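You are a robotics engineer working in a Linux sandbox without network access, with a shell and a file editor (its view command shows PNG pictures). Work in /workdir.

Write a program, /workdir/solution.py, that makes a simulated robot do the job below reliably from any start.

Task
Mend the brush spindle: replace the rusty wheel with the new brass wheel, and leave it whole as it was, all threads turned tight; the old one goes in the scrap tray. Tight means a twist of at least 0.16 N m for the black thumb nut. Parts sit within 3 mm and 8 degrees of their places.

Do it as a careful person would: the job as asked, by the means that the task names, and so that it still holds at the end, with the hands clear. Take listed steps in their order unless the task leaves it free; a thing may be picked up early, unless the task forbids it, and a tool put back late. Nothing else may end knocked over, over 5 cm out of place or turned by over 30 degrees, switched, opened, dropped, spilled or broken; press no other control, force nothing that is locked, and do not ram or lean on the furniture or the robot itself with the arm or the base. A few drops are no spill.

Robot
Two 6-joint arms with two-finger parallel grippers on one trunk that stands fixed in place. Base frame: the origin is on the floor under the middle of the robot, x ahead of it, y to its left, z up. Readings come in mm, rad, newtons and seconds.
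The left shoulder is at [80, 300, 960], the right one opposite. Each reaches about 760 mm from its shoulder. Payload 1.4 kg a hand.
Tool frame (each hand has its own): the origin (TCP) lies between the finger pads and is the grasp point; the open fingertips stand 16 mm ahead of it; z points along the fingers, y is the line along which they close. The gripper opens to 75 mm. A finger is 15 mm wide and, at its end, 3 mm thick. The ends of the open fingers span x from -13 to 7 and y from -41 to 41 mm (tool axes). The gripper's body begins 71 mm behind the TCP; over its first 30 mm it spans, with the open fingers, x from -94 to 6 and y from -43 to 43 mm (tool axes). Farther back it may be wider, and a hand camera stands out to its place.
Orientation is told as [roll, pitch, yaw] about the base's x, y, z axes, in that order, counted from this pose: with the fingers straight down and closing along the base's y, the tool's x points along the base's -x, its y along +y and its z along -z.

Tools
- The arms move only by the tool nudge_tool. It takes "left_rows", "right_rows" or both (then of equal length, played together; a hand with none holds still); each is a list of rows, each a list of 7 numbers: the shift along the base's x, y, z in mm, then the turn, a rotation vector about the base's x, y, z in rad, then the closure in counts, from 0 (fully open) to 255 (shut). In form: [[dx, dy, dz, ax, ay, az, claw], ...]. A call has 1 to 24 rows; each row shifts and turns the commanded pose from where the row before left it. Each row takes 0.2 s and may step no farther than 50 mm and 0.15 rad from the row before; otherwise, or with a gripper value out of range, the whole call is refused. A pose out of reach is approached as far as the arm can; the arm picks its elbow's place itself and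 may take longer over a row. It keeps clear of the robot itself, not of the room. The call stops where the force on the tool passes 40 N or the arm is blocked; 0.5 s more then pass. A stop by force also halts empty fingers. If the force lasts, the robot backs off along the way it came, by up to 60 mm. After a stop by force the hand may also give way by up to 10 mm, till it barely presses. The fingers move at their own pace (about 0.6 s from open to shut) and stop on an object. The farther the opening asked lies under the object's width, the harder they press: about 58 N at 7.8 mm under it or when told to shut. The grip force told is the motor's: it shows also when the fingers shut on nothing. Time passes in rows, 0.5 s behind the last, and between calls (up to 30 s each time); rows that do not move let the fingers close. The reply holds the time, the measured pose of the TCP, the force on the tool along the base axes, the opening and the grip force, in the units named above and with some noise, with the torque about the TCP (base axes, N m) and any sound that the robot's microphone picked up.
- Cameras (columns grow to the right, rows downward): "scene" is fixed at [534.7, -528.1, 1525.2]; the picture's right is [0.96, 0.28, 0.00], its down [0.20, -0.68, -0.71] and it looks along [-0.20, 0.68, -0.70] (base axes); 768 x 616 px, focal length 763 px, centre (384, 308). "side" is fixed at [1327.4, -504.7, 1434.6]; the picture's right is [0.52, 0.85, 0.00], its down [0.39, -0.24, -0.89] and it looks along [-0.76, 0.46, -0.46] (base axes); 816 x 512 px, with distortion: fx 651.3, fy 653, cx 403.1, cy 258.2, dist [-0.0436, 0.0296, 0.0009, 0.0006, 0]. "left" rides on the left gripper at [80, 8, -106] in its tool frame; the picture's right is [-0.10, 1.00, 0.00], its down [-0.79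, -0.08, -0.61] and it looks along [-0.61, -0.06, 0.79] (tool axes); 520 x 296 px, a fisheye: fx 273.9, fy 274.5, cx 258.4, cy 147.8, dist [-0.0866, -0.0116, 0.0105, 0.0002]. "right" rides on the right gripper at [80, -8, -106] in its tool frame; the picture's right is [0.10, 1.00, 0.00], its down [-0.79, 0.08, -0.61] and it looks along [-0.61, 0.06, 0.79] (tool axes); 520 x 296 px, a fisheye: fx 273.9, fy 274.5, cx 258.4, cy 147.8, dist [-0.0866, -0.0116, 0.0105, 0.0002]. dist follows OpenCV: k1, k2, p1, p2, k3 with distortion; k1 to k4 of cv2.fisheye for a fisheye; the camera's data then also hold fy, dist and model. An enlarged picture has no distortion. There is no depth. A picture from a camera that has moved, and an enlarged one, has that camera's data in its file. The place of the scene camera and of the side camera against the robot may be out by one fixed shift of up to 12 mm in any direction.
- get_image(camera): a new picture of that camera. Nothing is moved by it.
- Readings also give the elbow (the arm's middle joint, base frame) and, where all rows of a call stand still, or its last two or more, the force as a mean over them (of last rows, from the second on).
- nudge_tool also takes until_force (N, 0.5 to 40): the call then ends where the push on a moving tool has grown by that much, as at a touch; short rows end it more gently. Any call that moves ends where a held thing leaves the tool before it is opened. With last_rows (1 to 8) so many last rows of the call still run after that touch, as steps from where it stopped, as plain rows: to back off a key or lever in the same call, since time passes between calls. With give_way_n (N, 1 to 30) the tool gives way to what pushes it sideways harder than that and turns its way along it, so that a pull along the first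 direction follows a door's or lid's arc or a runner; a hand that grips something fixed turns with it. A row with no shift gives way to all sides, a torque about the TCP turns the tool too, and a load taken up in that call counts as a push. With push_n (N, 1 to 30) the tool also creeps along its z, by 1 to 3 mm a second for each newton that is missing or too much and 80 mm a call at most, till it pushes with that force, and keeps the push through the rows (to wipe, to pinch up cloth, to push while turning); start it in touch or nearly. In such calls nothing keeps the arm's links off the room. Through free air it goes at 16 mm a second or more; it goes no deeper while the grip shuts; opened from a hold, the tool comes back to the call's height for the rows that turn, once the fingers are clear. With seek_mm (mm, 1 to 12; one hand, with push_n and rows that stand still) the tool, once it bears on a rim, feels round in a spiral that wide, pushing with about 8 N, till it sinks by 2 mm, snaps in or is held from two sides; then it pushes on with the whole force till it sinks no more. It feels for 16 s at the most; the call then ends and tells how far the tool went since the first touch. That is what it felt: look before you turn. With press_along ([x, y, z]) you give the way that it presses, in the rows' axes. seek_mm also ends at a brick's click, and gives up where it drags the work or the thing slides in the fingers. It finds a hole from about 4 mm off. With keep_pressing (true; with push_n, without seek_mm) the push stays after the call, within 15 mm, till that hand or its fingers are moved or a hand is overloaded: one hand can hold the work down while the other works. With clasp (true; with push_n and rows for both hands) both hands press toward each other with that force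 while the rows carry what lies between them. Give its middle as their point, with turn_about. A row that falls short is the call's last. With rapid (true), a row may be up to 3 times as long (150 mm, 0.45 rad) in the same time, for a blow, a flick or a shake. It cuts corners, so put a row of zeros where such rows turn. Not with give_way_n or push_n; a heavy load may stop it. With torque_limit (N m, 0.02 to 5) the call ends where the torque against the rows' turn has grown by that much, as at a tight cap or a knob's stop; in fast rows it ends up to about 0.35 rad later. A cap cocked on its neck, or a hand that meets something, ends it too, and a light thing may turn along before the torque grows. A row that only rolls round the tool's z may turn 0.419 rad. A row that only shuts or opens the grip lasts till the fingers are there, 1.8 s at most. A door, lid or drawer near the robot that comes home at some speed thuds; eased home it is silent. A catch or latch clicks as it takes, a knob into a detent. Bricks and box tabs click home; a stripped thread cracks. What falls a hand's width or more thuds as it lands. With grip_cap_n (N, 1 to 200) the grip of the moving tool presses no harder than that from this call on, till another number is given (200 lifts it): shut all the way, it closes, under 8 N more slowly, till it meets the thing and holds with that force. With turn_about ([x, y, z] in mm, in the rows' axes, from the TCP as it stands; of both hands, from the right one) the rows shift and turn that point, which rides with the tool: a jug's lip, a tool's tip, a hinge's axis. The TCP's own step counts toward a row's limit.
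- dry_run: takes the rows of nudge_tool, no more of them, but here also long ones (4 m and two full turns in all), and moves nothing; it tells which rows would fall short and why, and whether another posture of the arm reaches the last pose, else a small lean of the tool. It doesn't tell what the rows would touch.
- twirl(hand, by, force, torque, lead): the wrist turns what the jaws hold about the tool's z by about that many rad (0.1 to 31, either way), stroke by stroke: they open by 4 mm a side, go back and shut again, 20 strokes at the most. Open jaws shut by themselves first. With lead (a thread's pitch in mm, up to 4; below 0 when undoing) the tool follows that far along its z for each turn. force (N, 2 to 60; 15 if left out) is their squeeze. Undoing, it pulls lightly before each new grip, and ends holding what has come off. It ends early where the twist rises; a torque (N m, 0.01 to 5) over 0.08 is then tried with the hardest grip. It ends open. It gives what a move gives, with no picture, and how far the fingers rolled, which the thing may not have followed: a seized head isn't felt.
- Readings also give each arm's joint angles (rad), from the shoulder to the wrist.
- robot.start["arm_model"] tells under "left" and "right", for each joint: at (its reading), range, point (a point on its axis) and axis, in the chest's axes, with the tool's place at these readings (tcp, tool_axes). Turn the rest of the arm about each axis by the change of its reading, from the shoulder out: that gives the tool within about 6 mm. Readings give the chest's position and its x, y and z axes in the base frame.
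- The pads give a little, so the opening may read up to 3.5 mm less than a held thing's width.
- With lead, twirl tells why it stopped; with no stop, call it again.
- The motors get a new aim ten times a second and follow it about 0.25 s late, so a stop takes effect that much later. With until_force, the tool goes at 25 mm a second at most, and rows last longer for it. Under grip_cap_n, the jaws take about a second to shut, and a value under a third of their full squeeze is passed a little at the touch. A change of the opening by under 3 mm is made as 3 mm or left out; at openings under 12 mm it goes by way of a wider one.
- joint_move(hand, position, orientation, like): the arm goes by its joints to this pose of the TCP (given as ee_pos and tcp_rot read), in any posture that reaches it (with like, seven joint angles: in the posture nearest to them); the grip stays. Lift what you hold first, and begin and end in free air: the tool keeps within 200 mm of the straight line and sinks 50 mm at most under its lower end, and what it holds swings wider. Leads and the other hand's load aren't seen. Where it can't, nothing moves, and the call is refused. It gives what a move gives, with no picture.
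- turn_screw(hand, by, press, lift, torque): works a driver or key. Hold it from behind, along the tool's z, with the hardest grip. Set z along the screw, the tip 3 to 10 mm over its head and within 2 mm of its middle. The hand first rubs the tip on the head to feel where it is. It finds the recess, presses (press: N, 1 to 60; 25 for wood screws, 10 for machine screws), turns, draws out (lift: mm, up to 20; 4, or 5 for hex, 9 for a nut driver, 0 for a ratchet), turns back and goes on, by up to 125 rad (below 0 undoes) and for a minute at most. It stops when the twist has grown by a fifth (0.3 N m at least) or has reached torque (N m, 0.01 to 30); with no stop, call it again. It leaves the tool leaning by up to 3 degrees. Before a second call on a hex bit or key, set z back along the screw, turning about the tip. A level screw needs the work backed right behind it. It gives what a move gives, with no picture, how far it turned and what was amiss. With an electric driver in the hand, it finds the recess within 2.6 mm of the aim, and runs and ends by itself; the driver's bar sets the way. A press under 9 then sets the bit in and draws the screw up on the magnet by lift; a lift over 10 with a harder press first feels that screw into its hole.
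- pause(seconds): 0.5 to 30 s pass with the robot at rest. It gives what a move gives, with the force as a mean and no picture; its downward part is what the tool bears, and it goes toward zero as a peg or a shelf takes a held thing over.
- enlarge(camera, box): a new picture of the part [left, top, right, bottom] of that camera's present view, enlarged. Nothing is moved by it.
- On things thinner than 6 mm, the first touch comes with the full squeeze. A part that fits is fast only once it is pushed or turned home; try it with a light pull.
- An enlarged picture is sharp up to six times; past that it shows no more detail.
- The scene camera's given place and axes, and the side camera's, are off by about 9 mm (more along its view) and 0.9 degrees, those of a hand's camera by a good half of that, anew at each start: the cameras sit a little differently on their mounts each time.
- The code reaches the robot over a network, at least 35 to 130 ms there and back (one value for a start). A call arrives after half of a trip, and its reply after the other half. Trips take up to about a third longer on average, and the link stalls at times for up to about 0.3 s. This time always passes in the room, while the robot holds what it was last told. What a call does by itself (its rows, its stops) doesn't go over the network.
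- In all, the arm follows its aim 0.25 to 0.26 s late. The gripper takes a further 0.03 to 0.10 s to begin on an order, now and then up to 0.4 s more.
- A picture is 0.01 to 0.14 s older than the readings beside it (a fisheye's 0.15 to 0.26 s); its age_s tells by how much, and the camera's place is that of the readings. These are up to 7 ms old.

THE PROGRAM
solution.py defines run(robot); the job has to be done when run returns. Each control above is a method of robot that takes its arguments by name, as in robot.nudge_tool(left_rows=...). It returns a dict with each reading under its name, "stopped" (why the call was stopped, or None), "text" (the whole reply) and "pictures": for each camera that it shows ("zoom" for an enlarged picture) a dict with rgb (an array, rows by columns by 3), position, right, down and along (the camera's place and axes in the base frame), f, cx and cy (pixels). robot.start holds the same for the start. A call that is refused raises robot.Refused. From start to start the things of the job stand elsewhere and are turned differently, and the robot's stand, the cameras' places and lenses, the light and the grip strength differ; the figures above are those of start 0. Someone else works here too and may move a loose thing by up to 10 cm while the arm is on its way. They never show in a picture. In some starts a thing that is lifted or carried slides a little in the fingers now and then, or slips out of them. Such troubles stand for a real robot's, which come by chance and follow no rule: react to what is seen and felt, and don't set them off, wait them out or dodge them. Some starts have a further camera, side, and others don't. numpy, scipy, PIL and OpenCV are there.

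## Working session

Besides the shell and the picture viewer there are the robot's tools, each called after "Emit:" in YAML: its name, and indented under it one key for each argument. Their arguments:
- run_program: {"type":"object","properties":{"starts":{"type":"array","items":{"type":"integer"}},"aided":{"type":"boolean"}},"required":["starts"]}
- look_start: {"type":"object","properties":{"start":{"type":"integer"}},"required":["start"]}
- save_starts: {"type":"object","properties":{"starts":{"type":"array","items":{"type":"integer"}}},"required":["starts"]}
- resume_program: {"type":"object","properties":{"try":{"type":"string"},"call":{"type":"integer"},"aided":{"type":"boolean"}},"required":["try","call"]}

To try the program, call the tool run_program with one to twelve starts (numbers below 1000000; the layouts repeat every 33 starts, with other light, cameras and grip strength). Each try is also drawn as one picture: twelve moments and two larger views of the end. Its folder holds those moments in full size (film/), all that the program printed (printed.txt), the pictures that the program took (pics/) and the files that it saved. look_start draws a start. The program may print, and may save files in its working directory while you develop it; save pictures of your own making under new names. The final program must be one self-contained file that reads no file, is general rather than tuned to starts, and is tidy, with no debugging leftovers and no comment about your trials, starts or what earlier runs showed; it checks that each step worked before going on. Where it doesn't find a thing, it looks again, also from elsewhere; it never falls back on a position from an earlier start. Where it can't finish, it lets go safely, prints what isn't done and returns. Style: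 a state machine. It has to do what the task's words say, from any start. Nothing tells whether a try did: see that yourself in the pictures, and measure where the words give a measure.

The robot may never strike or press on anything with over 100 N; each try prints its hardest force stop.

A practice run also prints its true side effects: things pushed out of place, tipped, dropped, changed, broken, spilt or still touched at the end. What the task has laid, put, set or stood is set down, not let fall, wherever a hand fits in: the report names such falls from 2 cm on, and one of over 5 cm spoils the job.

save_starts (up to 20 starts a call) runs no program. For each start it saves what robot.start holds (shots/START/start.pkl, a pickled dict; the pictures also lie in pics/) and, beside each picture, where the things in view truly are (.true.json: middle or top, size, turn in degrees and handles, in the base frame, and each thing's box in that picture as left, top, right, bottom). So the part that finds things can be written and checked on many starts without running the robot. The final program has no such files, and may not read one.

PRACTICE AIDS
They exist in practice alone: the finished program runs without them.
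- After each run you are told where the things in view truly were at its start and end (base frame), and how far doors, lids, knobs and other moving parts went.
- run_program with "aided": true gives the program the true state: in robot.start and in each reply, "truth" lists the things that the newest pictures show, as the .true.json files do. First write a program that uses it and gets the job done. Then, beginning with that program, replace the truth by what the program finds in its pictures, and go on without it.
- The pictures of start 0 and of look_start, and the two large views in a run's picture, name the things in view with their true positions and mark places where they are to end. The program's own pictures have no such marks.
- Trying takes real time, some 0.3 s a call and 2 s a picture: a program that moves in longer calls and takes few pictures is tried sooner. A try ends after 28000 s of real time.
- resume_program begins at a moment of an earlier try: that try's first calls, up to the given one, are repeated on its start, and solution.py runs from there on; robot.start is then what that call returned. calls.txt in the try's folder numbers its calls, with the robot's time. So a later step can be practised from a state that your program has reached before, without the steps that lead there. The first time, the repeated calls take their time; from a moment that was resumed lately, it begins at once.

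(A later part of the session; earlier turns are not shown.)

```bash
cd /workdir/dev; ls -la; wc -l p*.py devlog.py build.py; cat build.py; cat p1_geom.py
```

```text
total 424
drwxr-xr-x 2 agent agent   4096 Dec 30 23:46 .
drwxr-xr-x 7 agent agent   4096 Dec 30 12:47 ..
-rw-r--r-- 1 agent agent    653 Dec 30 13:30 an1.py
-rw-r--r-- 1 agent agent    698 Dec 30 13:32 an2.py
-rw-r--r-- 1 agent agent    645 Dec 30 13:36 an3.py
-rw-r--r-- 1 agent agent   2860 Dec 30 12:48 base.py
-rw-r--r-- 1 agent agent    604 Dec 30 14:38 build.py
-rw-r--r-- 1 agent agent   1521 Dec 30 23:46 cal.py
-rw-r--r-- 1 agent agent   1527 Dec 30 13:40 col1.py
-rw-r--r-- 1 agent agent   2155 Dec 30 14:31 col2.py
-rw-r--r-- 1 agent agent   4005 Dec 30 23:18 devlog.py
-rw-r--r-- 1 agent agent   1395 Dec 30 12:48 exp1.py
-rw-r--r-- 1 agent agent   2122 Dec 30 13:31 exp2.py
-rw-r--r-- 1 agent agent    780 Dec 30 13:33 exp3.py
-rw-r--r-- 1 agent agent   1584 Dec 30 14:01 exp4.py
-rw-r--r-- 1 agent agent   3975 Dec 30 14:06 exp5.py
-rw-r--r-- 1 agent agent   2930 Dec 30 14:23 exp6.py
-rw-r--r-- 1 agent agent   2120 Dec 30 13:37 fing1.py
-rw-r--r-- 1 agent agent   2516 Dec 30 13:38 fing2.py
-rw-r--r-- 1 agent agent   2083 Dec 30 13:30 fit1.py
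-rw-r--r-- 1 agent agent   1151 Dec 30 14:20 g1.py
-rw-r--r-- 1 agent agent   2410 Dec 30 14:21 g2.py
-rw-r--r-- 1 agent agent   1273 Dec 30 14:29 g3.py
-rw-r--r-- 1 agent agent   1505 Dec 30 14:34 g4.py
-rw-r--r-- 1 agent agent   1071 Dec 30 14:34 g5.py
-rw-r--r-- 1 agent agent   1084 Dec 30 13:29 geo1.py
-rw-r--r-- 1 agent agent   5320 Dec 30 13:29 geo2.py
-rw-r--r-- 1 agent agent   1927 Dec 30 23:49 hh.py
-rw-r--r-- 1 agent agent   1404 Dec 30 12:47 kin.py
-rw-r--r-- 1 agent agent   1200 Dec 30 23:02 lib.py
-rw-r--r-- 1 agent agent  11493 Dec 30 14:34 old_p3.py
-rw-r--r-- 1 agent agent   6219 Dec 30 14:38 p1_geom.py
-rw-r--r-- 1 agent agent  11069 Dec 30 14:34 p2_fit.py
-rw-r--r-- 1 agent agent  12911 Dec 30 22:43 p3_arm.py
-rw-r--r-- 1 agent agent   5882 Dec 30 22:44 p4_parts.py
-rw-r--r-- 1 agent agent  19019 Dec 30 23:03 p5_hand.py
-rw-r--r-- 1 agent agent   2967 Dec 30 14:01 p5_job0.py
-rw-r--r-- 1 agent agent  17356 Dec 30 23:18 p6_job.py
-rw-r--r-- 1 agent agent   1116 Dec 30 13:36 plot.py
-rw-r--r-- 1 agent agent 184098 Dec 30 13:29 poses.pkl
-rw-r--r-- 1 agent agent    156 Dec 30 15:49 r1.py
-rw-r--r-- 1 agent agent     45 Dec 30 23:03 r2.py
-rw-r--r-- 1 agent agent    347 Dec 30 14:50 shw.py
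-rw-r--r-- 1 agent agent    842 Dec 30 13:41 t1.py
  167 p1_geom.py
  220 p2_fit.py
  279 p3_arm.py
  113 p4_parts.py
  362 p5_hand.py
   67 p5_job0.py
  402 p6_job.py
   14 plot.py
   71 devlog.py
    9 build.py
 1704 total
import sys,pickle,zlib,base64
# build.py [run_dir call [extra.py]]
src=''.join(open('/workdir/dev/'+f).read() for f in['p1_geom.py','p2_fit.py','p4_parts.py','p3_arm.py','p5_hand.py','p6_job.py','devlog.py'])
a=sys.argv[1:]
if len(a)>=2:
    st,log,D,snap=pickle.load(open(f'/workdir/runs/{a[0]}/log.pkl','rb')); n=int(a[1]); name,state=snap[n]
    src+='\nRESUME=%r\n'%base64.b64encode(zlib.compress(pickle.dumps((n,name,state,['scene','side','left','right'])))).decode(); a=a[2:]
for f in a: src+='\n'+open('/workdir/dev/'+f).read()
open('/workdir/solution.py','w').write(src); compile(src,'s','exec')
import functools
import itertools

import cv2
import numpy as np
from scipy import ndimage
from scipy.optimize import least_squares
from scipy.spatial.transform import Rotation

UP = np.array([0.0, 0.0, 1.0])
FINGERS_DOWN = np.diag([-1.0, 1.0, -1.0])


# ---------------------------------------------------------------- geometry

def rotation(vector):
    """Matrix of a rotation vector."""
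    return cv2.Rodrigues(np.asarray(vector, float))[0]


def turn_of(matrix):
    """Rotation vector of a matrix."""
    return Rotation.from_matrix(matrix).as_rotvec()


def unit(vectors):
    return vectors / np.maximum(np.linalg.norm(vectors, axis=-1, keepdims=True), 1e-9)


def flat_distance(a, b):
    """Distance between places, heights left out."""
    return np.linalg.norm(np.asarray(a)[..., :2] - np.asarray(b)[..., :2], axis=-1)


def circle(radius, height, count=36):
    angle = np.linspace(0, 2 * np.pi, count, endpoint=False)
    return np.c_[radius * np.cos(angle), radius * np.sin(angle), np.full(count, float(height))]


class Pose:
    """A place p (mm) and axes R; poses chain with @."""

    def __init__(self, p=(0, 0, 0), R=None):
        self.p = np.array(p, float)
        self.R = np.eye(3) if R is None else np.array(R, float)

    def __matmul__(self, other):
        return Pose(self.p + self.R @ other.p, self.R @ other.R)

    def inverse(self):
        return Pose(-self.R.T @ self.p, self.R.T)

    def apply(self, points):
        return np.asarray(points, float) @ self.R.T + self.p

    def shifted(self, shift):
        return Pose(self.p + shift, self.R)

    def changed(self, step):
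        """Shifted by step[:3] and turned about its own place by step[3:]."""
        return Pose(self.p + step[:3], rotation(step[3:]) @ self.R)

    def step_to(self, other):
        return np.r_[other.p - self.p, turn_of(other.R @ self.R.T)]

    @property
    def yaw(self):
        return np.arctan2(self.R[1, 0], self.R[0, 0])

    @property
    def lean(self):
        """Angle between its z axis and the upright."""
        return np.arccos(np.clip(self.R[2, 2], -1, 1))


def righting(axis):
    """The shortest turn that stands an axis upright."""
    return rotation(unit(np.cross(axis, UP)) * np.arccos(np.clip(axis[2], -1, 1)))


def hand_axes(yaw, tilt):
    """Tool axes with the fingers tilted out from straight down toward the heading yaw."""
    return rotation([0, 0, yaw]) @ rotation([0, -tilt, 0]) @ FINGERS_DOWN


def line(start, goal, pace):
    """Tool poses after start up to goal, at most pace mm apart."""
    first, last = (Rotation.from_matrix(pose.R @ FINGERS_DOWN).as_euler('ZYX') for pose in (start, goal))
    turn = last - first
    count = int(max(np.linalg.norm(goal.p - start.p) / pace, np.linalg.norm(turn) / 0.14)) + 1
    return [Pose(start.p + k * (goal.p - start.p), Rotation.from_euler('ZYX', first + k * turn).as_matrix() @ FINGERS_DOWN)
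            for k in np.arange(1, count + 1) / count]


# ---------------------------------------------------------------- pictures

def camera_pose(picture):
    u, _, v = np.linalg.svd(np.c_[picture['right'], picture['down'], picture['along']])
    return Pose(picture['position'], u @ v)


class View:
    """A picture together with the pose of the camera that took it."""

    def __init__(self, picture, pose=None):
        self.lens = picture
        self.pose = pose or camera_pose(picture)
        self.size = np.array(picture['rgb'].shape[1::-1])

    def rgb(self):
        return cv2.GaussianBlur(self.lens['rgb'].astype(np.float32), (0, 0), 0.8)

    def hues(self):
        """Red and blue against green as log ratios, which shade leaves alone."""
        logs = np.log(self.rgb + 6)
        return logs[..., 0] - logs[..., 1], logs[..., 2] - logs[..., 1]

    def project(self, points):
        x, y, z = np.moveaxis((np.asarray(points, float) - self.pose.p) @ self.pose.R, -1, 0)
        lens, k = self.lens, self.lens.get('dist')
        if lens.get('model') == 'fisheye':
            r = np.maximum(np.hypot(x, y), 1e-9)
            t = np.minimum(np.arctan2(r, z), 1.5)
            gain = t * np.polyval([k[3], k[2], k[1], k[0], 1], t * t) / r
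        else:
            gain = 1 / np.maximum(z, 1e-3)
            if k is not None:
                gain = gain * np.polyval([k[1], k[0], 1], np.minimum((x * x + y * y) * gain ** 2, 2))
        return np.stack([lens['cx'] + lens['f'] * x * gain,
                         lens['cy'] + lens.get('fy', lens['f']) * y * gain], -1)

    def rays(self, pixels):
        lens, k = self.lens, self.lens.get('dist')
        xy = (np.asarray(pixels, float) - [lens['cx'], lens['cy']]) / [lens['f'], lens.get('fy', lens['f'])]
        if k is not None:
            fisheye = lens.get('model') == 'fisheye'
            bend = [k[3], k[2], k[1], k[0], 1] if fisheye else [k[1], k[0], 1]
            r = t = np.maximum(np.linalg.norm(xy, axis=-1, keepdims=True), 1e-9)
            for _ in range(8):
                t = r / np.polyval(bend, t * t)
            xy = xy / r * (np.tan(np.minimum(t, 1.5)) if fisheye else t)
        return unit(np.concatenate([xy, np.ones_like(xy[..., :1])], -1)) @ self.pose.R.T

    def at_height(self, pixels, z):
        """Where the pixels' rays meet the level plane z."""
        rays = self.rays(pixels)
        return self.pose.p + rays * (z - self.pose.p[2]) / np.minimum(rays[..., 2:], -1e-3)

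    def shows(self, pixels, margin=4):
        return ((pixels > margin) & (pixels < self.size - 1 - margin)).all(-1)

    def scale(self, point):
        """Pixels per mm at a point."""
        offset = point - self.pose.p
        fisheye = self.lens.get('model') == 'fisheye'
        return self.lens['f'] / max(np.linalg.norm(offset) if fisheye else offset @ self.pose.R[:, 2], 1)


def sample(image, pixels):
    return ndimage.map_coordinates(image, [pixels[..., 1], pixels[..., 0]], order=1, mode='nearest')


def blobs(mask, least):
    """Pixel lists (column, row) of the mask's connected patches."""
    count, labels, stats, _ = cv2.connectedComponentsWithStats(mask.astype(np.uint8))
    return [np.argwhere(labels == i)[:, ::-1] for i in range(1, count) if stats[i, cv2.CC_STAT_AREA] >= least]
```

```bash
cd /workdir/dev; cat p2_fit.py
```

```text
# ---------------------------------------------------------------- fitting edges

BRIGHTER = np.array([0.4, 0.6, 0.0])
REDDER = np.array([1.0, -1.0, 0.0])
BLUER = np.array([-0.5, -0.5, 1.0])
PALER = np.array([0.2, 0.3, 0.5])


class Edges:
    """Points on a body's edges, each with its direction, its outward side and the
    mix of colours that rises outward there (either way, where signed is false)."""

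    def __init__(self):
        self.parts = []

    def add(self, points, along, outward, mix, least, signed=True):
        n = len(points)
        self.parts.append([points] + [np.broadcast_to(v, (n, 3)) for v in (along, outward, mix)]
                          + [np.full(n, v) for v in (least, signed, len(self.parts))])

    def add_ring(self, centre, radius, mix, least, count):
        radial = circle(1, 0, count)
        self.add(centre + radius * radial, np.cross(UP, radial), radial, mix, least)

    def add_outline(self, eye, corners, pick, mix, least, signed=True):
        """The outline of a turned shape, from its (radius, height) corners: pick is
        np.argmax for its outside and np.argmin for a bore."""
        corners, radial = np.array(corners, float), circle(1, 0, 48)
        slant = -(radial @ eye) / (eye[2] - corners[0, 1])
        chosen = corners[pick(corners[:, 0] + corners[:, 1] * slant[:, None], axis=1)]
        self.add(radial * chosen[:, :1] + UP * chosen[:, 1:], np.cross(UP, radial), radial, mix, least, signed)

    def add_line(self, start, end, outward, mix, least, count):
        start, end = np.asarray(start, float), np.asarray(end, float)
        self.add(np.linspace(start, end, count), unit(end - start), outward, mix, least)

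    def arrays(self):
        return [np.concatenate(column) for column in zip(*self.parts)]


class Matches:
    """A body's visible edge points and where one view really shows them."""

    def __init__(self, view, edges, pose, reach, hidden=None):
        points, along, outward, mix, least, signed, group = edges.arrays()
        pixels = view.project(pose.apply(points))
        tangent = unit(view.project(pose.apply(points + 0.1 * along)) - pixels)
        normal = np.c_[-tangent[:, 1], tangent[:, 0]]
        side = ((view.project(pose.apply(points + 0.1 * outward)) - pixels) * normal).sum(1)
        normal *= np.where(side < 0, -1, 1)[:, None]
        keep = view.shows(pixels)
        if hidden is not None:
            keep &= ~hidden(view, pose.apply(points))
        width = max(reach * view.scale(pose.apply(points.mean(0))), 2.0)
        steps = np.arange(-width - 1.5, width + 1.6, 0.5)
        spots = (pixels[keep, None, None] + steps[:, None, None] * normal[keep, None, None]
                 + np.array([-1.5, 0, 1.5])[:, None] * tangent[keep, None, None])
        profile = sum(sample(view.rgb[..., c], spots).mean(2) * mix[keep, c, None] for c in range(3))
        slope = profile[:, 4:] - profile[:, :-4]
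        slope = np.where(signed[keep, None], slope, abs(slope))
        steps = steps[2:-2]
        best = np.clip((slope * np.exp(-0.5 * (steps / width) ** 2)).argmax(1), 2, len(steps) - 3)
        row = np.arange(len(best))
        best += np.stack([slope[row, best + k] for k in (-1, 0, 1)], 1).argmax(1) - 1
        before, peak, after = (slope[row, best + k] for k in (-1, 0, 1))
        fraction = np.clip((before - after) / np.minimum(before - 2 * peak + after, -1e-6), -2, 2)
        found = (peak > least[keep]) & (peak >= before) & (peak >= after)
        self.view, self.visible = view, group[keep]
        self.points, self.normal, self.group = points[keep][found], normal[keep][found], group[keep][found]
        self.pixels = pixels[keep][found] + (steps[best] + fraction / 4)[found, None] * self.normal

    def misses(self, pose):
        return ((self.view.project(pose.apply(self.points)) - self.pixels) * self.normal).sum(1)


class Fit:
    """A body's pose drawn onto the edges in some views.

    model(view, pose) gives the Edges; spread is how far the guess may be out (three
    shifts in mm, three turns in rad); reaches are the ever narrower searches in mm."""

    def __init__(self, views, model, guess, spread, reaches, hidden=None, tolerance=0.25):
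        spread = np.maximum(np.asarray(spread, float), 1e-6)
        probe = np.diag([0.01] * 3 + [1e-4] * 3)
        pose = guess
        for reach in reaches:
            self.matches = [Matches(view, model(view, pose), pose, reach, hidden) for view in views]
            scale = np.concatenate([np.full(len(m.points), m.view.scale(pose.p)) for m in self.matches])
            for width in np.maximum(np.array([0.6, 0.4, 0.25, 0.15, 0.15]) * reach, 0.4 * tolerance):
                miss = self.misses(pose) / scale
                slopes = np.stack([(self.misses(pose.changed(d)) / scale - miss) / d.sum() for d in probe], 1)
                weight = 1 / (1 + (miss / width) ** 2) ** 2 / (3 * width) ** 2
                normal = slopes.T @ (slopes * weight[:, None]) + np.diag(spread ** -2)
                pull = slopes.T @ (weight * miss) + guess.step_to(pose) / spread ** 2
                pose = pose.changed(-np.linalg.solve(normal, pull))
        good = abs(self.misses(pose)) < np.maximum(tolerance * scale, 0.8)
        self.pose, self.doubt = pose, np.sqrt(np.diag(np.linalg.inv(normal)))
        self.hits = np.concatenate([m.group for m in self.matches])[good]
        self.visible = np.concatenate([m.visible for m in self.matches])
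        self.count = len(self.hits)
        self.share = self.count / max(len(self.visible), 1)

    def found(self, edge):
        """How many points of one edge were matched."""
        return int((self.hits == edge).sum())

    def misses(self, pose):
        return np.concatenate([m.misses(pose) for m in self.matches])


def behind_discs(view, points, pose, discs):
    """Which points are hidden by a turned body, given as (height, radius) discs."""
    back = pose.inverse()
    eye, points = back.apply(view.pose.p), back.apply(points)
    hidden = np.zeros(len(points), bool)
    for height, radius in discs:
        way = (height - points[:, 2]) / (eye[2] - points[:, 2])
        hidden |= (way > 0) & (way < 1) & (flat_distance(points + (eye - points) * way[:, None], [0, 0]) < radius)
    return hidden


# ---------------------------------------------------------------- the spindle

PLATE_TOP = 11.5
PLATE_HALF = np.array([68.0, 50.0])
PLATE_HOLES = np.array([[x * 56.08, y * 38.06, PLATE_TOP] for x, y in ((1, 1), (1, -1), (-1, -1), (-1, 1))])
PLATE_HOLE_RADIUS = 4.42
SHAFT_TOP = 110.0
STACK_TOP = 120.0
STACK_DISCS = [(12, 37), (30, 31), (50, 27), (63, 30), (76, 30), (89, 30), (102, 20), (119, 19)]


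def plate_edges(view, pose):
    """The four bolt holes and those sides of the plate that stand against the board."""
    eye = pose.inverse().apply(view.pose.p)
    edges = Edges()
    for hole in PLATE_HOLES:
        edges.add_ring(hole, PLATE_HOLE_RADIUS, BRIGHTER, 7, 24)
    for axis, sign in itertools.product((0, 1), (1, -1)):
        if sign * eye[axis] < PLATE_HALF[axis]:
            outward, along = sign * np.eye(3)[axis], np.eye(3)[1 - axis] * (PLATE_HALF[1 - axis] - 15)
            middle = outward * PLATE_HALF[axis] + UP * PLATE_TOP
            edges.add_line(middle - along, middle + along, outward, REDDER, 6, 25)
    return edges


def fit_plate(view, guess, spread, reaches, hidden=None):
    def covered(view, points):
        by_stack = behind_discs(view, points, guess, STACK_DISCS)
        return by_stack if hidden is None else by_stack | hidden(view, points)
    return Fit([view], plate_edges, guess, spread, reaches, covered)


def plate_green(view):
    red, blue = view.hues()
    return (red < -0.19) & (blue < -0.05)


def plate_patches(view):
    """Green patches that border on wood, the likeliest first."""
    red, blue = view.hues()
    wood = (red > 0.1) & (red < 0.5) & (blue < -0.15) & (blue > -0.55)
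    green = cv2.morphologyEx(plate_green(view).astype(np.uint8), cv2.MORPH_OPEN, np.ones((3, 3)))
    rated = []
    for patch in blobs(green, 150):
        mask = np.zeros_like(green)
        mask[patch[:, 1], patch[:, 0]] = 1
        rim = cv2.dilate(mask, np.ones((15, 15))) > cv2.dilate(mask, np.ones((7, 7)))
        if wood[rim].mean() > 0.15:
            rated.append((wood[rim].mean() * np.sqrt(len(patch)), patch))
    return [patch for _, patch in sorted(rated, key=lambda entry: -entry[0])]


def hole_spots(view, radius):
    """Middles of dark ovals of about that many pixels' radius that lie in green."""
    level, green = view.rgb[..., 1], plate_green(view).astype(np.float32)
    size = int(3.2 * radius) | 1
    around = cv2.morphologyEx(level, cv2.MORPH_CLOSE, cv2.getStructuringElement(cv2.MORPH_ELLIPSE, (size, size)))
    rated = []
    for patch in blobs(level < 0.72 * around, 0.6 * radius ** 2):
        axes = 2 * np.sqrt(np.maximum(np.linalg.eigvalsh(np.cov(patch.T)), 1e-6))
        in_green = sample(green, patch.mean(0) + circle(1.5 * axes[1], 0)[:, :2]).mean()
        full = len(patch) / (np.pi * axes.prod())
        if axes[0] > 0.35 * axes[1] and axes[1] < 1.9 * radius and in_green > 0.6 and full > 0.8:
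            rated.append((in_green * full, patch.mean(0)))
    return np.array([spot for _, spot in sorted(rated, key=lambda entry: -entry[0])[:6]])


def search_plate(view, scale, hidden=None):
    """The spindle's fit in a view whose own pose is only roughly known, or None."""
    spots = hole_spots(view, PLATE_HOLE_RADIUS * scale)
    green = plate_green(view).astype(np.float32)
    rim = circle(1, 0, 60)
    rim = rim / abs(rim[:, :2] / PLATE_HALF).max(1, keepdims=True)
    guesses = []
    for (i, j), (a, b) in itertools.product(itertools.permutations(range(len(spots)), 2),
                                            ((0, 1), (0, 3), (0, 2), (1, 3))):
        ends = view.at_height(spots[[i, j]], view.pose.p[2] - 1) - view.pose.p
        seen, known = ends[1] - ends[0], PLATE_HOLES[b] - PLATE_HOLES[a]
        R = rotation(UP * (np.arctan2(seen[1], seen[0]) - np.arctan2(known[1], known[0])))
        pose = Pose(view.pose.p + ends[0] * np.linalg.norm(known) / np.linalg.norm(seen) - R @ PLATE_HOLES[a], R)
        inside, outside = (sample(green, view.project(pose.apply(k * rim + UP * PLATE_TOP))).mean()
                           for k in (0.88, 1.2))
        guesses.append((inside - outside, pose))
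    spread = np.array([30, 30, 30, 0.06, 0.06, 0.2])
    for _, pose in sorted(guesses, key=lambda entry: -entry[0])[:3]:
        gaps = np.linalg.norm(view.project(pose.apply(PLATE_HOLES))[:, None] - spots, axis=2)
        paired = gaps.min(1) < 14 * scale

        def misses(step):
            pixels = view.project(pose.changed(step).apply(PLATE_HOLES[paired]))
            return np.r_[(pixels - spots[gaps.argmin(1)[paired]]).ravel(), step / spread]

        start = pose.changed(least_squares(misses, np.zeros(6), x_scale=spread).x)
        fit = fit_plate(view, start, spread, (4, 2, 1, 0.7), hidden)
        if fit.share > 0.55 and fit.count >= 65:
            return fit
    return None
```

```bash
cd /workdir/dev; cat p4_parts.py
```

```text
# ---------------------------------------------------------------- the loose things

# Hues as View.hues gives them, less the hue of the board's wood.
WOOD, RED, RUST, GOLD, GREY, GREEN, TABLE = range(7)
HUES = np.array([(0, 0), (0.52, 0.28), (0.22, -0.06), (-0.02, -0.48), (-0.24, 0.27), (-0.63, 0.05), (-0.33, 0.14)])
TRAY_HALF = np.array([65.0, 48.0])
TRAY_FLOOR, TRAY_FOOT, TRAY_RIM = -5.0, -2.0, 13.0
TRAY_RANGE = 490


class Part:
    """A ring of the stack. Its origin lies in its lower face; seat is that face's height on the spindle."""

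    def __init__(self, name, radius, height, seat, tint, bore, rim=None):
        self.name, self.radius, self.height, self.seat, self.tint = name, radius, height, seat, tint
        self.bore, self.rim = bore, rim
        self.bore_radius = min(r for r, _ in bore)
        self.discs = [(0, radius + 2), (height / 2, radius + 2), (height, radius + 2)]

    def edges(self, view, pose):
        eye = pose.inverse().apply(view.pose.p)
        edges = Edges()
        edges.add_outline(eye, self.bore, np.argmin, BRIGHTER, 3)
        if self.rim:
            edges.add_outline(eye, self.rim[0], np.argmax, *self.rim[1:])
        return edges

    def outline(self, margin):
        return np.vstack([circle(self.radius + margin, z, 12) for z in (0, self.height)])


WHEEL_BORE = [(6.65, 13.5), (7.1, 14)]
RUSTY_WHEEL = Part('rusty wheel', 27.5, 14, 62, RUST, WHEEL_BORE)
BRASS_WHEEL = Part('brass wheel', 27.5, 14, 62, GOLD, WHEEL_BORE, ([(14.0, 14)], BLUER, 5))
RED_WHEEL = Part('red wheel', 28, 14, 76, RED, WHEEL_BORE, ([(26, 14), (28, 12), (28, 2), (26, 0)], -REDDER, 8))
FLANGE = Part('flange', 18, 12, 90, GREY, [(6.6, 11.5), (7.1, 12)], ([(17.3, 12), (18, 11.3)], PALER, 6, False))
NUT = Part('nut', 16.7, 18, 102, GREY, [(5.32, 18)], ([(16.3, 18), (16.7, 17), (16.7, 1), (16.3, 0)], PALER, 6, False))
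PITCH = 1.5


class Plan:
    """A view redrawn as seen from above, on a square of a level plane."""

    def __init__(self, view, centre, half, cell, hidden):
        self.cell = cell
        self.steps = np.arange(-(half // cell), half // cell + 1) * cell
        self.points = centre + np.stack(np.meshgrid(self.steps, self.steps, [0.0], indexing='ij'), -1)[:, :, 0]
        flat = self.points.reshape(-1, 3)
        pixels = view.project(flat)
        steep = flat_distance(flat, view.pose.p) < 3 * (view.pose.p[2] - centre[2])
        self.seen = (view.shows(pixels, 1) & steep & ~hidden(view, flat)).reshape(self.points.shape[:2])
        self.logs = np.log(np.stack([sample(view.rgb[..., c], pixels) for c in range(3)], -1) + 6
                           ).reshape(self.points.shape)

    def tints(self, wood):
        """The nearest of HUES for each cell; -1 where it is not seen."""
        hue = self.logs[..., [0, 2]] - self.logs[..., 1:2] - wood
        return np.where(self.seen, ((hue[..., None, :] - HUES) ** 2).sum(-1).argmin(-1), -1)

    def mean(self, values, inner, outer):
        """For each cell, the mean of the values in a ring about it."""
        steps = self.steps[abs(self.steps) <= outer]
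        radius = np.hypot(*np.meshgrid(steps, steps))
        ring = ((radius >= inner) & (radius <= outer)).astype(np.float32)
        return cv2.filter2D(values.astype(np.float32), -1, ring / ring.sum(), borderType=cv2.BORDER_REPLICATE)


def part_spots(plan, wood, part):
    """Places of the part, by a dark bore in a face of its colour, in a plan at its top's height."""
    tints, level, bore = plan.tints(wood), plan.logs.mean(-1), part.bore_radius
    like = tints == part.tint
    dark = plan.mean(level, bore + 1, bore + 4) - plan.mean(level, 0, bore - 1)
    face = plan.mean(like, bore + 2, part.radius - 3)
    alone = plan.mean(like, part.radius + 10, part.radius + 16) < 0.6
    score = face * np.tanh(np.maximum(dark, 0)) * ((face > 0.5) & alone & (plan.mean(plan.seen, 0, bore + 3) > 0.9))
    peaks = (score > 0.08) & (score == ndimage.maximum_filter(score, int(16 / plan.cell)))
    return plan.points[peaks][np.argsort(-score[peaks])][:4] - UP * part.height


def fit_part(view, part, guess, spread, hidden):
    """The part's fit near a guess, or None where its bore does not show there."""
    fit = Fit([view], part.edges, guess, spread, (2.5, 1.5, 0.8, 0.5), hidden, 0.4)
    rim_seen = part.rim is None or fit.found(1) >= 12
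    return fit if fit.found(0) >= 28 and rim_seen else None


def filled(mask):
    """The convex hulls of a mask's larger patches."""
    hulls = np.zeros(mask.shape, np.uint8)
    for patch in blobs(ndimage.binary_opening(mask), 100):
        cv2.fillConvexPoly(hulls, cv2.convexHull(patch.astype(np.int32)), 1)
    return hulls > 0


def tray_place(view, centre, wood, hidden):
    """The middle of the tray's floor, if it stands within TRAY_RANGE of a point on the board; else None."""
    plans = [Plan(view, centre + UP * z, TRAY_RANGE + 100, 3, hidden) for z in (TRAY_FOOT, TRAY_RIM)]
    yellow = np.array([filled(plan.tints(wood) == GOLD) for plan in plans])
    inside, outside = yellow.all(0), (~yellow & [plan.seen for plan in plans]).any(0)
    near = flat_distance(plans[0].points, centre) < TRAY_RANGE
    steps = plans[0].steps[abs(plans[0].steps) <= 105]
    best, place = 0.4, None
    for yaw in np.arange(0, np.pi, np.pi / 24):
        beyond = (abs(np.stack(np.meshgrid(steps, steps), -1) @ rotation(UP * yaw)[:2, :2]) - TRAY_HALF + 2).max(-1)
        shape = ((beyond < 0) * 1.0 - ((beyond > 0) & (beyond < 20))) / (beyond < 0).sum()
        score = near * (cv2.filter2D(inside.astype(np.float32), -1, shape)
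                        - cv2.filter2D(outside.astype(np.float32), -1, np.maximum(shape, 0)))
        if score.max() > best:
            best, place = score.max(), plans[0].points.reshape(-1, 3)[score.argmax()]
    trace('tray score', best, place)
    return None if place is None else place + UP * (TRAY_FLOOR - TRAY_FOOT)
```

```bash
cd /workdir/dev; cat p3_arm.py
```

```text
# ---------------------------------------------------------------- the arms

JOINTS = [0, 1, 3, 4, 5, 6]
FULL_OPENING = 75.0
FINGERTIP = np.array([0.4, 0.0, 16.0])
FINGERTIP_HALF = 5.3
# A finger's outline as the hand camera sees it; y counts from its pad.
FINGER_LINES = [((-3.0, 0.06, 16), (4.0, 0.06, 16), -1),
                ((-8.16, -0.06, 12), (-21.98, 0.23, -3), -1),
                ((6.34, 3.24, 13), (6.37, 5.89, -2), 1)]
# A finger's sections: z, how far it reaches toward -x, its thickness.
FINGER_SECTIONS = [(16.5, -5.5, 3.5), (-4, -24, 7), (-30, -46, 19), (-55, -80, 31), (-71, -94, 36)]


class Setback(Exception):
    """A step did not work out; the job goes on from what is then seen."""


class OutOfReach(Setback):
    """The arm cannot get at a place."""


class Chain:
    """An arm's joints as robot.start describes them."""

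    def __init__(self, start, side):
        model, chest = start['arm_model'][side], np.array(start['chest position'], float)
        self.at = np.array(model['at'])[JOINTS]
        self.low, self.high = np.array(model['range'])[JOINTS].T
        self.points = np.array(model['point'])[JOINTS] + chest
        self.axes = unit(np.array(model['axis'], float)[JOINTS])
        u, _, v = np.linalg.svd(np.array(model['tool_axes']).T)
        self.tool = Pose(model['tcp'] + chest, u @ v)
        self.shoulder = np.r_[self.points[0, :2], chest[2]]

    def links(self, angles):
        R, shift, points, axes = np.eye(3), np.zeros(3), [], []
        for point, axis, change in zip(self.points, self.axes, angles - self.at):
            points.append(R @ point + shift)
            axes.append(R @ axis)
            R = R @ rotation(axis * change)
            shift = points[-1] - R @ point
        return Pose(shift, R) @ self.tool, np.array(points), np.array(axes)

    def pose(self, angles):
        return self.links(angles)[0]

    def heading(self, place):
        """Direction from the shoulder to a place."""
        return np.arctan2(*(place - self.shoulder)[1::-1])

    def solve(self, goal, seed=None):
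        """Joint angles for a pose, their ranges aside; None where it lies too far."""
        if seed is None:
            seed = [self.heading(goal.p) * self.axes[0, 2], 0.6, 1.4, 1.0, np.pi / 2, 0]
        angles, weights = np.array(seed, float), np.array([1, 1, 1, 200, 200, 200])
        for _ in range(40):
            pose, points, axes = self.links(angles)
            miss = pose.step_to(goal) * weights
            if np.linalg.norm(miss) < 0.02:
                return angles
            slopes = np.vstack([np.cross(axes, pose.p - points).T, 200 * axes.T])
            step = slopes.T @ np.linalg.solve(slopes @ slopes.T + 9 * np.eye(6), miss)
            angles += step * min(1, 0.5 / abs(step).max())
            angles[2] = max(angles[2], 0.1)
        return None


class Arm:
    """One arm, moved by true poses: it learns its joints' offsets and its camera's seat."""

    def __init__(self, robot, side):
        self.robot, self.side = robot, side
        self.chain = Chain(robot.start, side)
        self.offsets = np.zeros(6)
        self.lens = robot.start['pictures'][side]
        self.note(robot.start)
        self.told_mount = self.mount = self.reading.inverse() @ camera_pose(self.lens)
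        self.aim = self.reading
        self.claw = 0
        self.aim_known = True
        self.drag = 3.0
        self.finger_matches = []

    def note(self, reply):
        side = self.side
        axes = Rotation.from_euler('xyz', reply[side + '_tcp_rot']).as_matrix() @ FINGERS_DOWN
        self.reading = Pose(reply[side + '_ee_pos'], axes)
        read = np.array(reply[side + '_joint angles'])[JOINTS]
        solved = self.chain.solve(self.reading, read)
        self.angles = read if solved is None else solved
        self.opening = reply[side + '_opening']
        self.twist = reply[side + '_moment'][2]

    @property
    def pose(self):
        return self.chain.pose(self.angles + self.offsets)

    @property
    def tip(self):
        return self.pose.apply(FINGERTIP)

    @property
    def lag(self):
        """How far the tool stands above its command."""
        return self.reading.p[2] - self.aim.p[2]

    def room(self, goal):
        """How far (rad) the joints stay from their ends, and the elbow from straight, at a pose."""
        angles = self.chain.solve(goal)
        if angles is None:
            return -1.0
        angles = angles - self.offsets
        return min((angles - self.chain.low).min(), (self.chain.high - angles).min(), angles[2] - 0.4)

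    def reaches(self, *goals):
        """Whether these poses are within the joints' ranges and clear of the robot itself."""
        if min(map(self.room, goals)) < 0.05:
            return False
        aims = [self.aim] + [self.chain.pose(self.chain.solve(goal) - self.offsets) for goal in goals]
        rows = [[*map(float, a.step_to(b)), self.claw] for a, b in zip(aims, aims[1:])]
        return not self.robot.dry_run(**{self.side + '_rows': rows}).get(self.side + ' hand would fall short')

    # ---- moving

    def send(self, aims, **options):
        """Drives the motors through these read poses, one a row."""
        for first in range(0, len(aims), 24):
            rows = []
            for aim in aims[first:first + 24]:
                rows.append([*map(float, self.aim.step_to(aim)), self.claw])
                self.aim = aim
            reply = self.robot.nudge_tool(**{self.side + '_rows': rows}, **options)
            self.note(reply)
            if reply['stopped'] or np.linalg.norm(self.aim.p - self.reading.p) > 30:
                self.aim, self.aim_known = self.reading, False
                raise Setback('the %s arm stopped short: %s' % (self.side, reply['stopped']))

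    def take_aim(self):
        """A stop leaves the commanded pose uncertain; a move by the joints sets it anew."""
        if not self.aim_known:
            angles = Rotation.from_matrix(self.aim.R @ FINGERS_DOWN).as_euler('xyz')
            self.note(self.robot.joint_move(hand=self.side, position=self.aim.p.tolist(), orientation=angles.tolist(),
                                            like=np.insert(self.angles, 2, 0).tolist()))
            self.aim_known = True

    def follow(self, path):
        """Moves through true poses and comes to rest."""
        aims, last, angles = [], self.aim, self.angles + self.offsets
        for pose in path:
            angles = self.chain.solve(pose, angles)
            if angles is None:
                raise Setback('the %s arm does not reach' % self.side)
            aim = self.chain.pose(angles - self.offsets)
            step = last.step_to(aim)
            count = int(max(np.linalg.norm(step[:3]) / 48, np.linalg.norm(step[3:]) / 0.147)) + 1
            aims += [last.changed(step * (k + 1) / count) for k in range(count)]
            last = aim
        self.send(aims + [last])

    def go(self, *goals, pace=30):
        """Moves along straight lines, pace mm a row."""
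        corners = (self.pose,) + goals
        self.follow([pose for start, goal in zip(corners, goals) for pose in line(start, goal, pace)])

    def settle(self, goal, sideways=0.6, upright=1.5):
        """Works the sticking joints onto a pose in free air."""
        for attempt in range(12):
            miss, ease = self.pose.step_to(goal), 1 + max(attempt - 5, 0) / 6
            if np.linalg.norm(miss[:2]) < sideways * ease and abs(miss[2]) < upright * ease:
                return
            self.send([self.aim.changed(0.6 * miss)])

    def lower(self, goal, play=0.0):
        """Sinks onto a pose, steering back where it strays more than play from the upright through it.

        Ends, barely pressing, where something holds the tool up; gives the height that is left."""
        drags = []
        for _ in range(90):
            miss, lag, height = self.pose.step_to(goal), self.lag, self.reading.p[2]
            if miss[2] > -0.6:
                break
            drag = max(drags[-6:] + [self.drag] * (len(drags) < 3))
            if lag > drag + 6:
                self.send([self.aim.shifted(UP * (lag - drag))])
                break
            steer = 0.6 * unit(miss[:2]) * max(np.linalg.norm(miss[:2]) - play, 0) * (lag < drag + 3)
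            sink = np.clip(-0.5 * miss[2], 1.5, 3.0)
            self.send([self.aim.changed(np.r_[steer, -sink, 0.4 * miss[3:]])])
            if height - self.reading.p[2] > 1.2:
                drags.append(min(lag, 10))
        if len(drags) >= 3:
            self.drag = max(drags[-6:])
        return -miss[2]

    def grip(self, opening, **options):
        self.claw = int(round(255 * (1 - np.clip(opening / FULL_OPENING, 0, 1))))
        self.send([self.aim], **options)

    # ---- seeing

    def look(self, points=None, margin=6):
        """A picture from the hand camera; given points, enlarged on them."""
        view = View(self.lens, self.pose @ self.mount)
        if points is None:
            return View(self.robot.get_image(camera=self.side)['pictures'][self.side], view.pose)
        return enlarged(self.robot, self.side, view, view.project(points), margin)

    def finger_points(self, opening):
        """Corners of both fingers' sections in the tool frame."""
        return np.array([[[[x, side * y, z] for x in (7.5, back) for y in (opening / 2, opening / 2 + thick)]
                          for z, back, thick in FINGER_SECTIONS] for side in (1, -1)])

    def behind_fingers(self, view, points):
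        """Which points the fingers, as they are now, hide from the hand camera."""
        mask = np.zeros(view.size[::-1], np.uint8)
        for finger in view.project(self.pose.apply(self.finger_points(self.opening))):
            for near, far in zip(finger, finger[1:]):
                corners = np.clip(np.vstack([near, far]), -5000, 5000).astype(np.int32)
                cv2.fillConvexPoly(mask, cv2.convexHull(corners), 1)
        return sample(cv2.dilate(mask, np.ones((7, 7))), view.project(points)) > 0

    # ---- calibration

    def measure_fingers(self):
        """Finds the camera's seat from the fingers' outlines, if they show."""
        pad, tool = self.opening / 2, self.pose
        edges = Edges()
        for side, (start, end, outward) in itertools.product((1, -1), FINGER_LINES):
            mirror = np.array([1, side, 1])
            edges.add_line(np.add(start, [0, pad, 0]) * mirror, np.add(end, [0, pad, 0]) * mirror,
                           [0, side * outward, 0], BRIGHTER, 8, 14)
        view = self.look(tool.apply(edges.arrays()[0]), 22)
        fits = [Fit([view], lambda *_: edges, tool.shifted(tool.R @ [x, y, 0]), [6, 6, 6, 0.01, 0.01, 0.01],
                    (6, 3, 1.5, 0.7)) for x, y in ((0, 0), (7, 0), (-7, 0), (0, 6), (0, -6))]
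        fit = max(fits, key=lambda fit: fit.count)
        if fit.share > 0.6 and min(fit.found(2), fit.found(5)) >= 5:
            self.mount = fit.pose.inverse() @ view.pose
            fit.matches[0].view = View(view.lens, Pose())
            self.finger_matches.append(fit.matches[0])

    def calibrate(self, sightings, spindle):
        """Fits the joints' offsets and the camera's seat to sightings of the upright spindle.

        A sighting is the joint angles and the spindle's pose against the camera. Gives the
        spindle's pose, or None where the sightings do not agree."""
        spread = np.array([0.035] * 6 + [4, 4, 4, 0.007, 0.007, 0.007] + [60, 60, 60, 1])
        middle = Pose(UP * 70)

        def unpack(x):
            place = Pose(spindle.p + x[12:15], rotation(UP * (spindle.yaw + x[15])))
            return x[:6], self.told_mount.changed(x[6:12]), place

        def strains(x):
            offsets, mount, place = unpack(x)
            steps = [(self.chain.pose(angles + offsets) @ mount @ seen @ middle).step_to(place @ middle)
                     / [0.7, 0.7, 0.5, 0.003, 0.003, 0.003] for angles, seen in sightings]
            return np.concatenate(steps + [x / spread])

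        def misses(x):
            camera = unpack(x)[1].inverse()
            return np.concatenate([strains(x)] + [m.misses(camera) / 2 for m in self.finger_matches])

        first = np.r_[self.offsets, self.told_mount.step_to(self.mount), np.zeros(4)]
        x = least_squares(misses, first, loss='soft_l1', f_scale=2, x_scale=spread).x
        if abs(strains(x)).max() > 4.5 and len(sightings) > 1:
            return None
        self.offsets, self.mount, place = unpack(x)
        return place


def enlarged(robot, camera, view, pixels, margin):
    """The enlarged part of a camera's view that holds these pixels."""
    low = np.clip(pixels.reshape(-1, 2).min(0) - margin, 0, view.size - 16)
    high = np.clip(pixels.reshape(-1, 2).max(0) + margin, low + 16, view.size)
    reply = robot.enlarge(camera=camera, box=[int(v) for v in (*low, *high)])
    return View(reply['pictures']['zoom'], view.pose)
```

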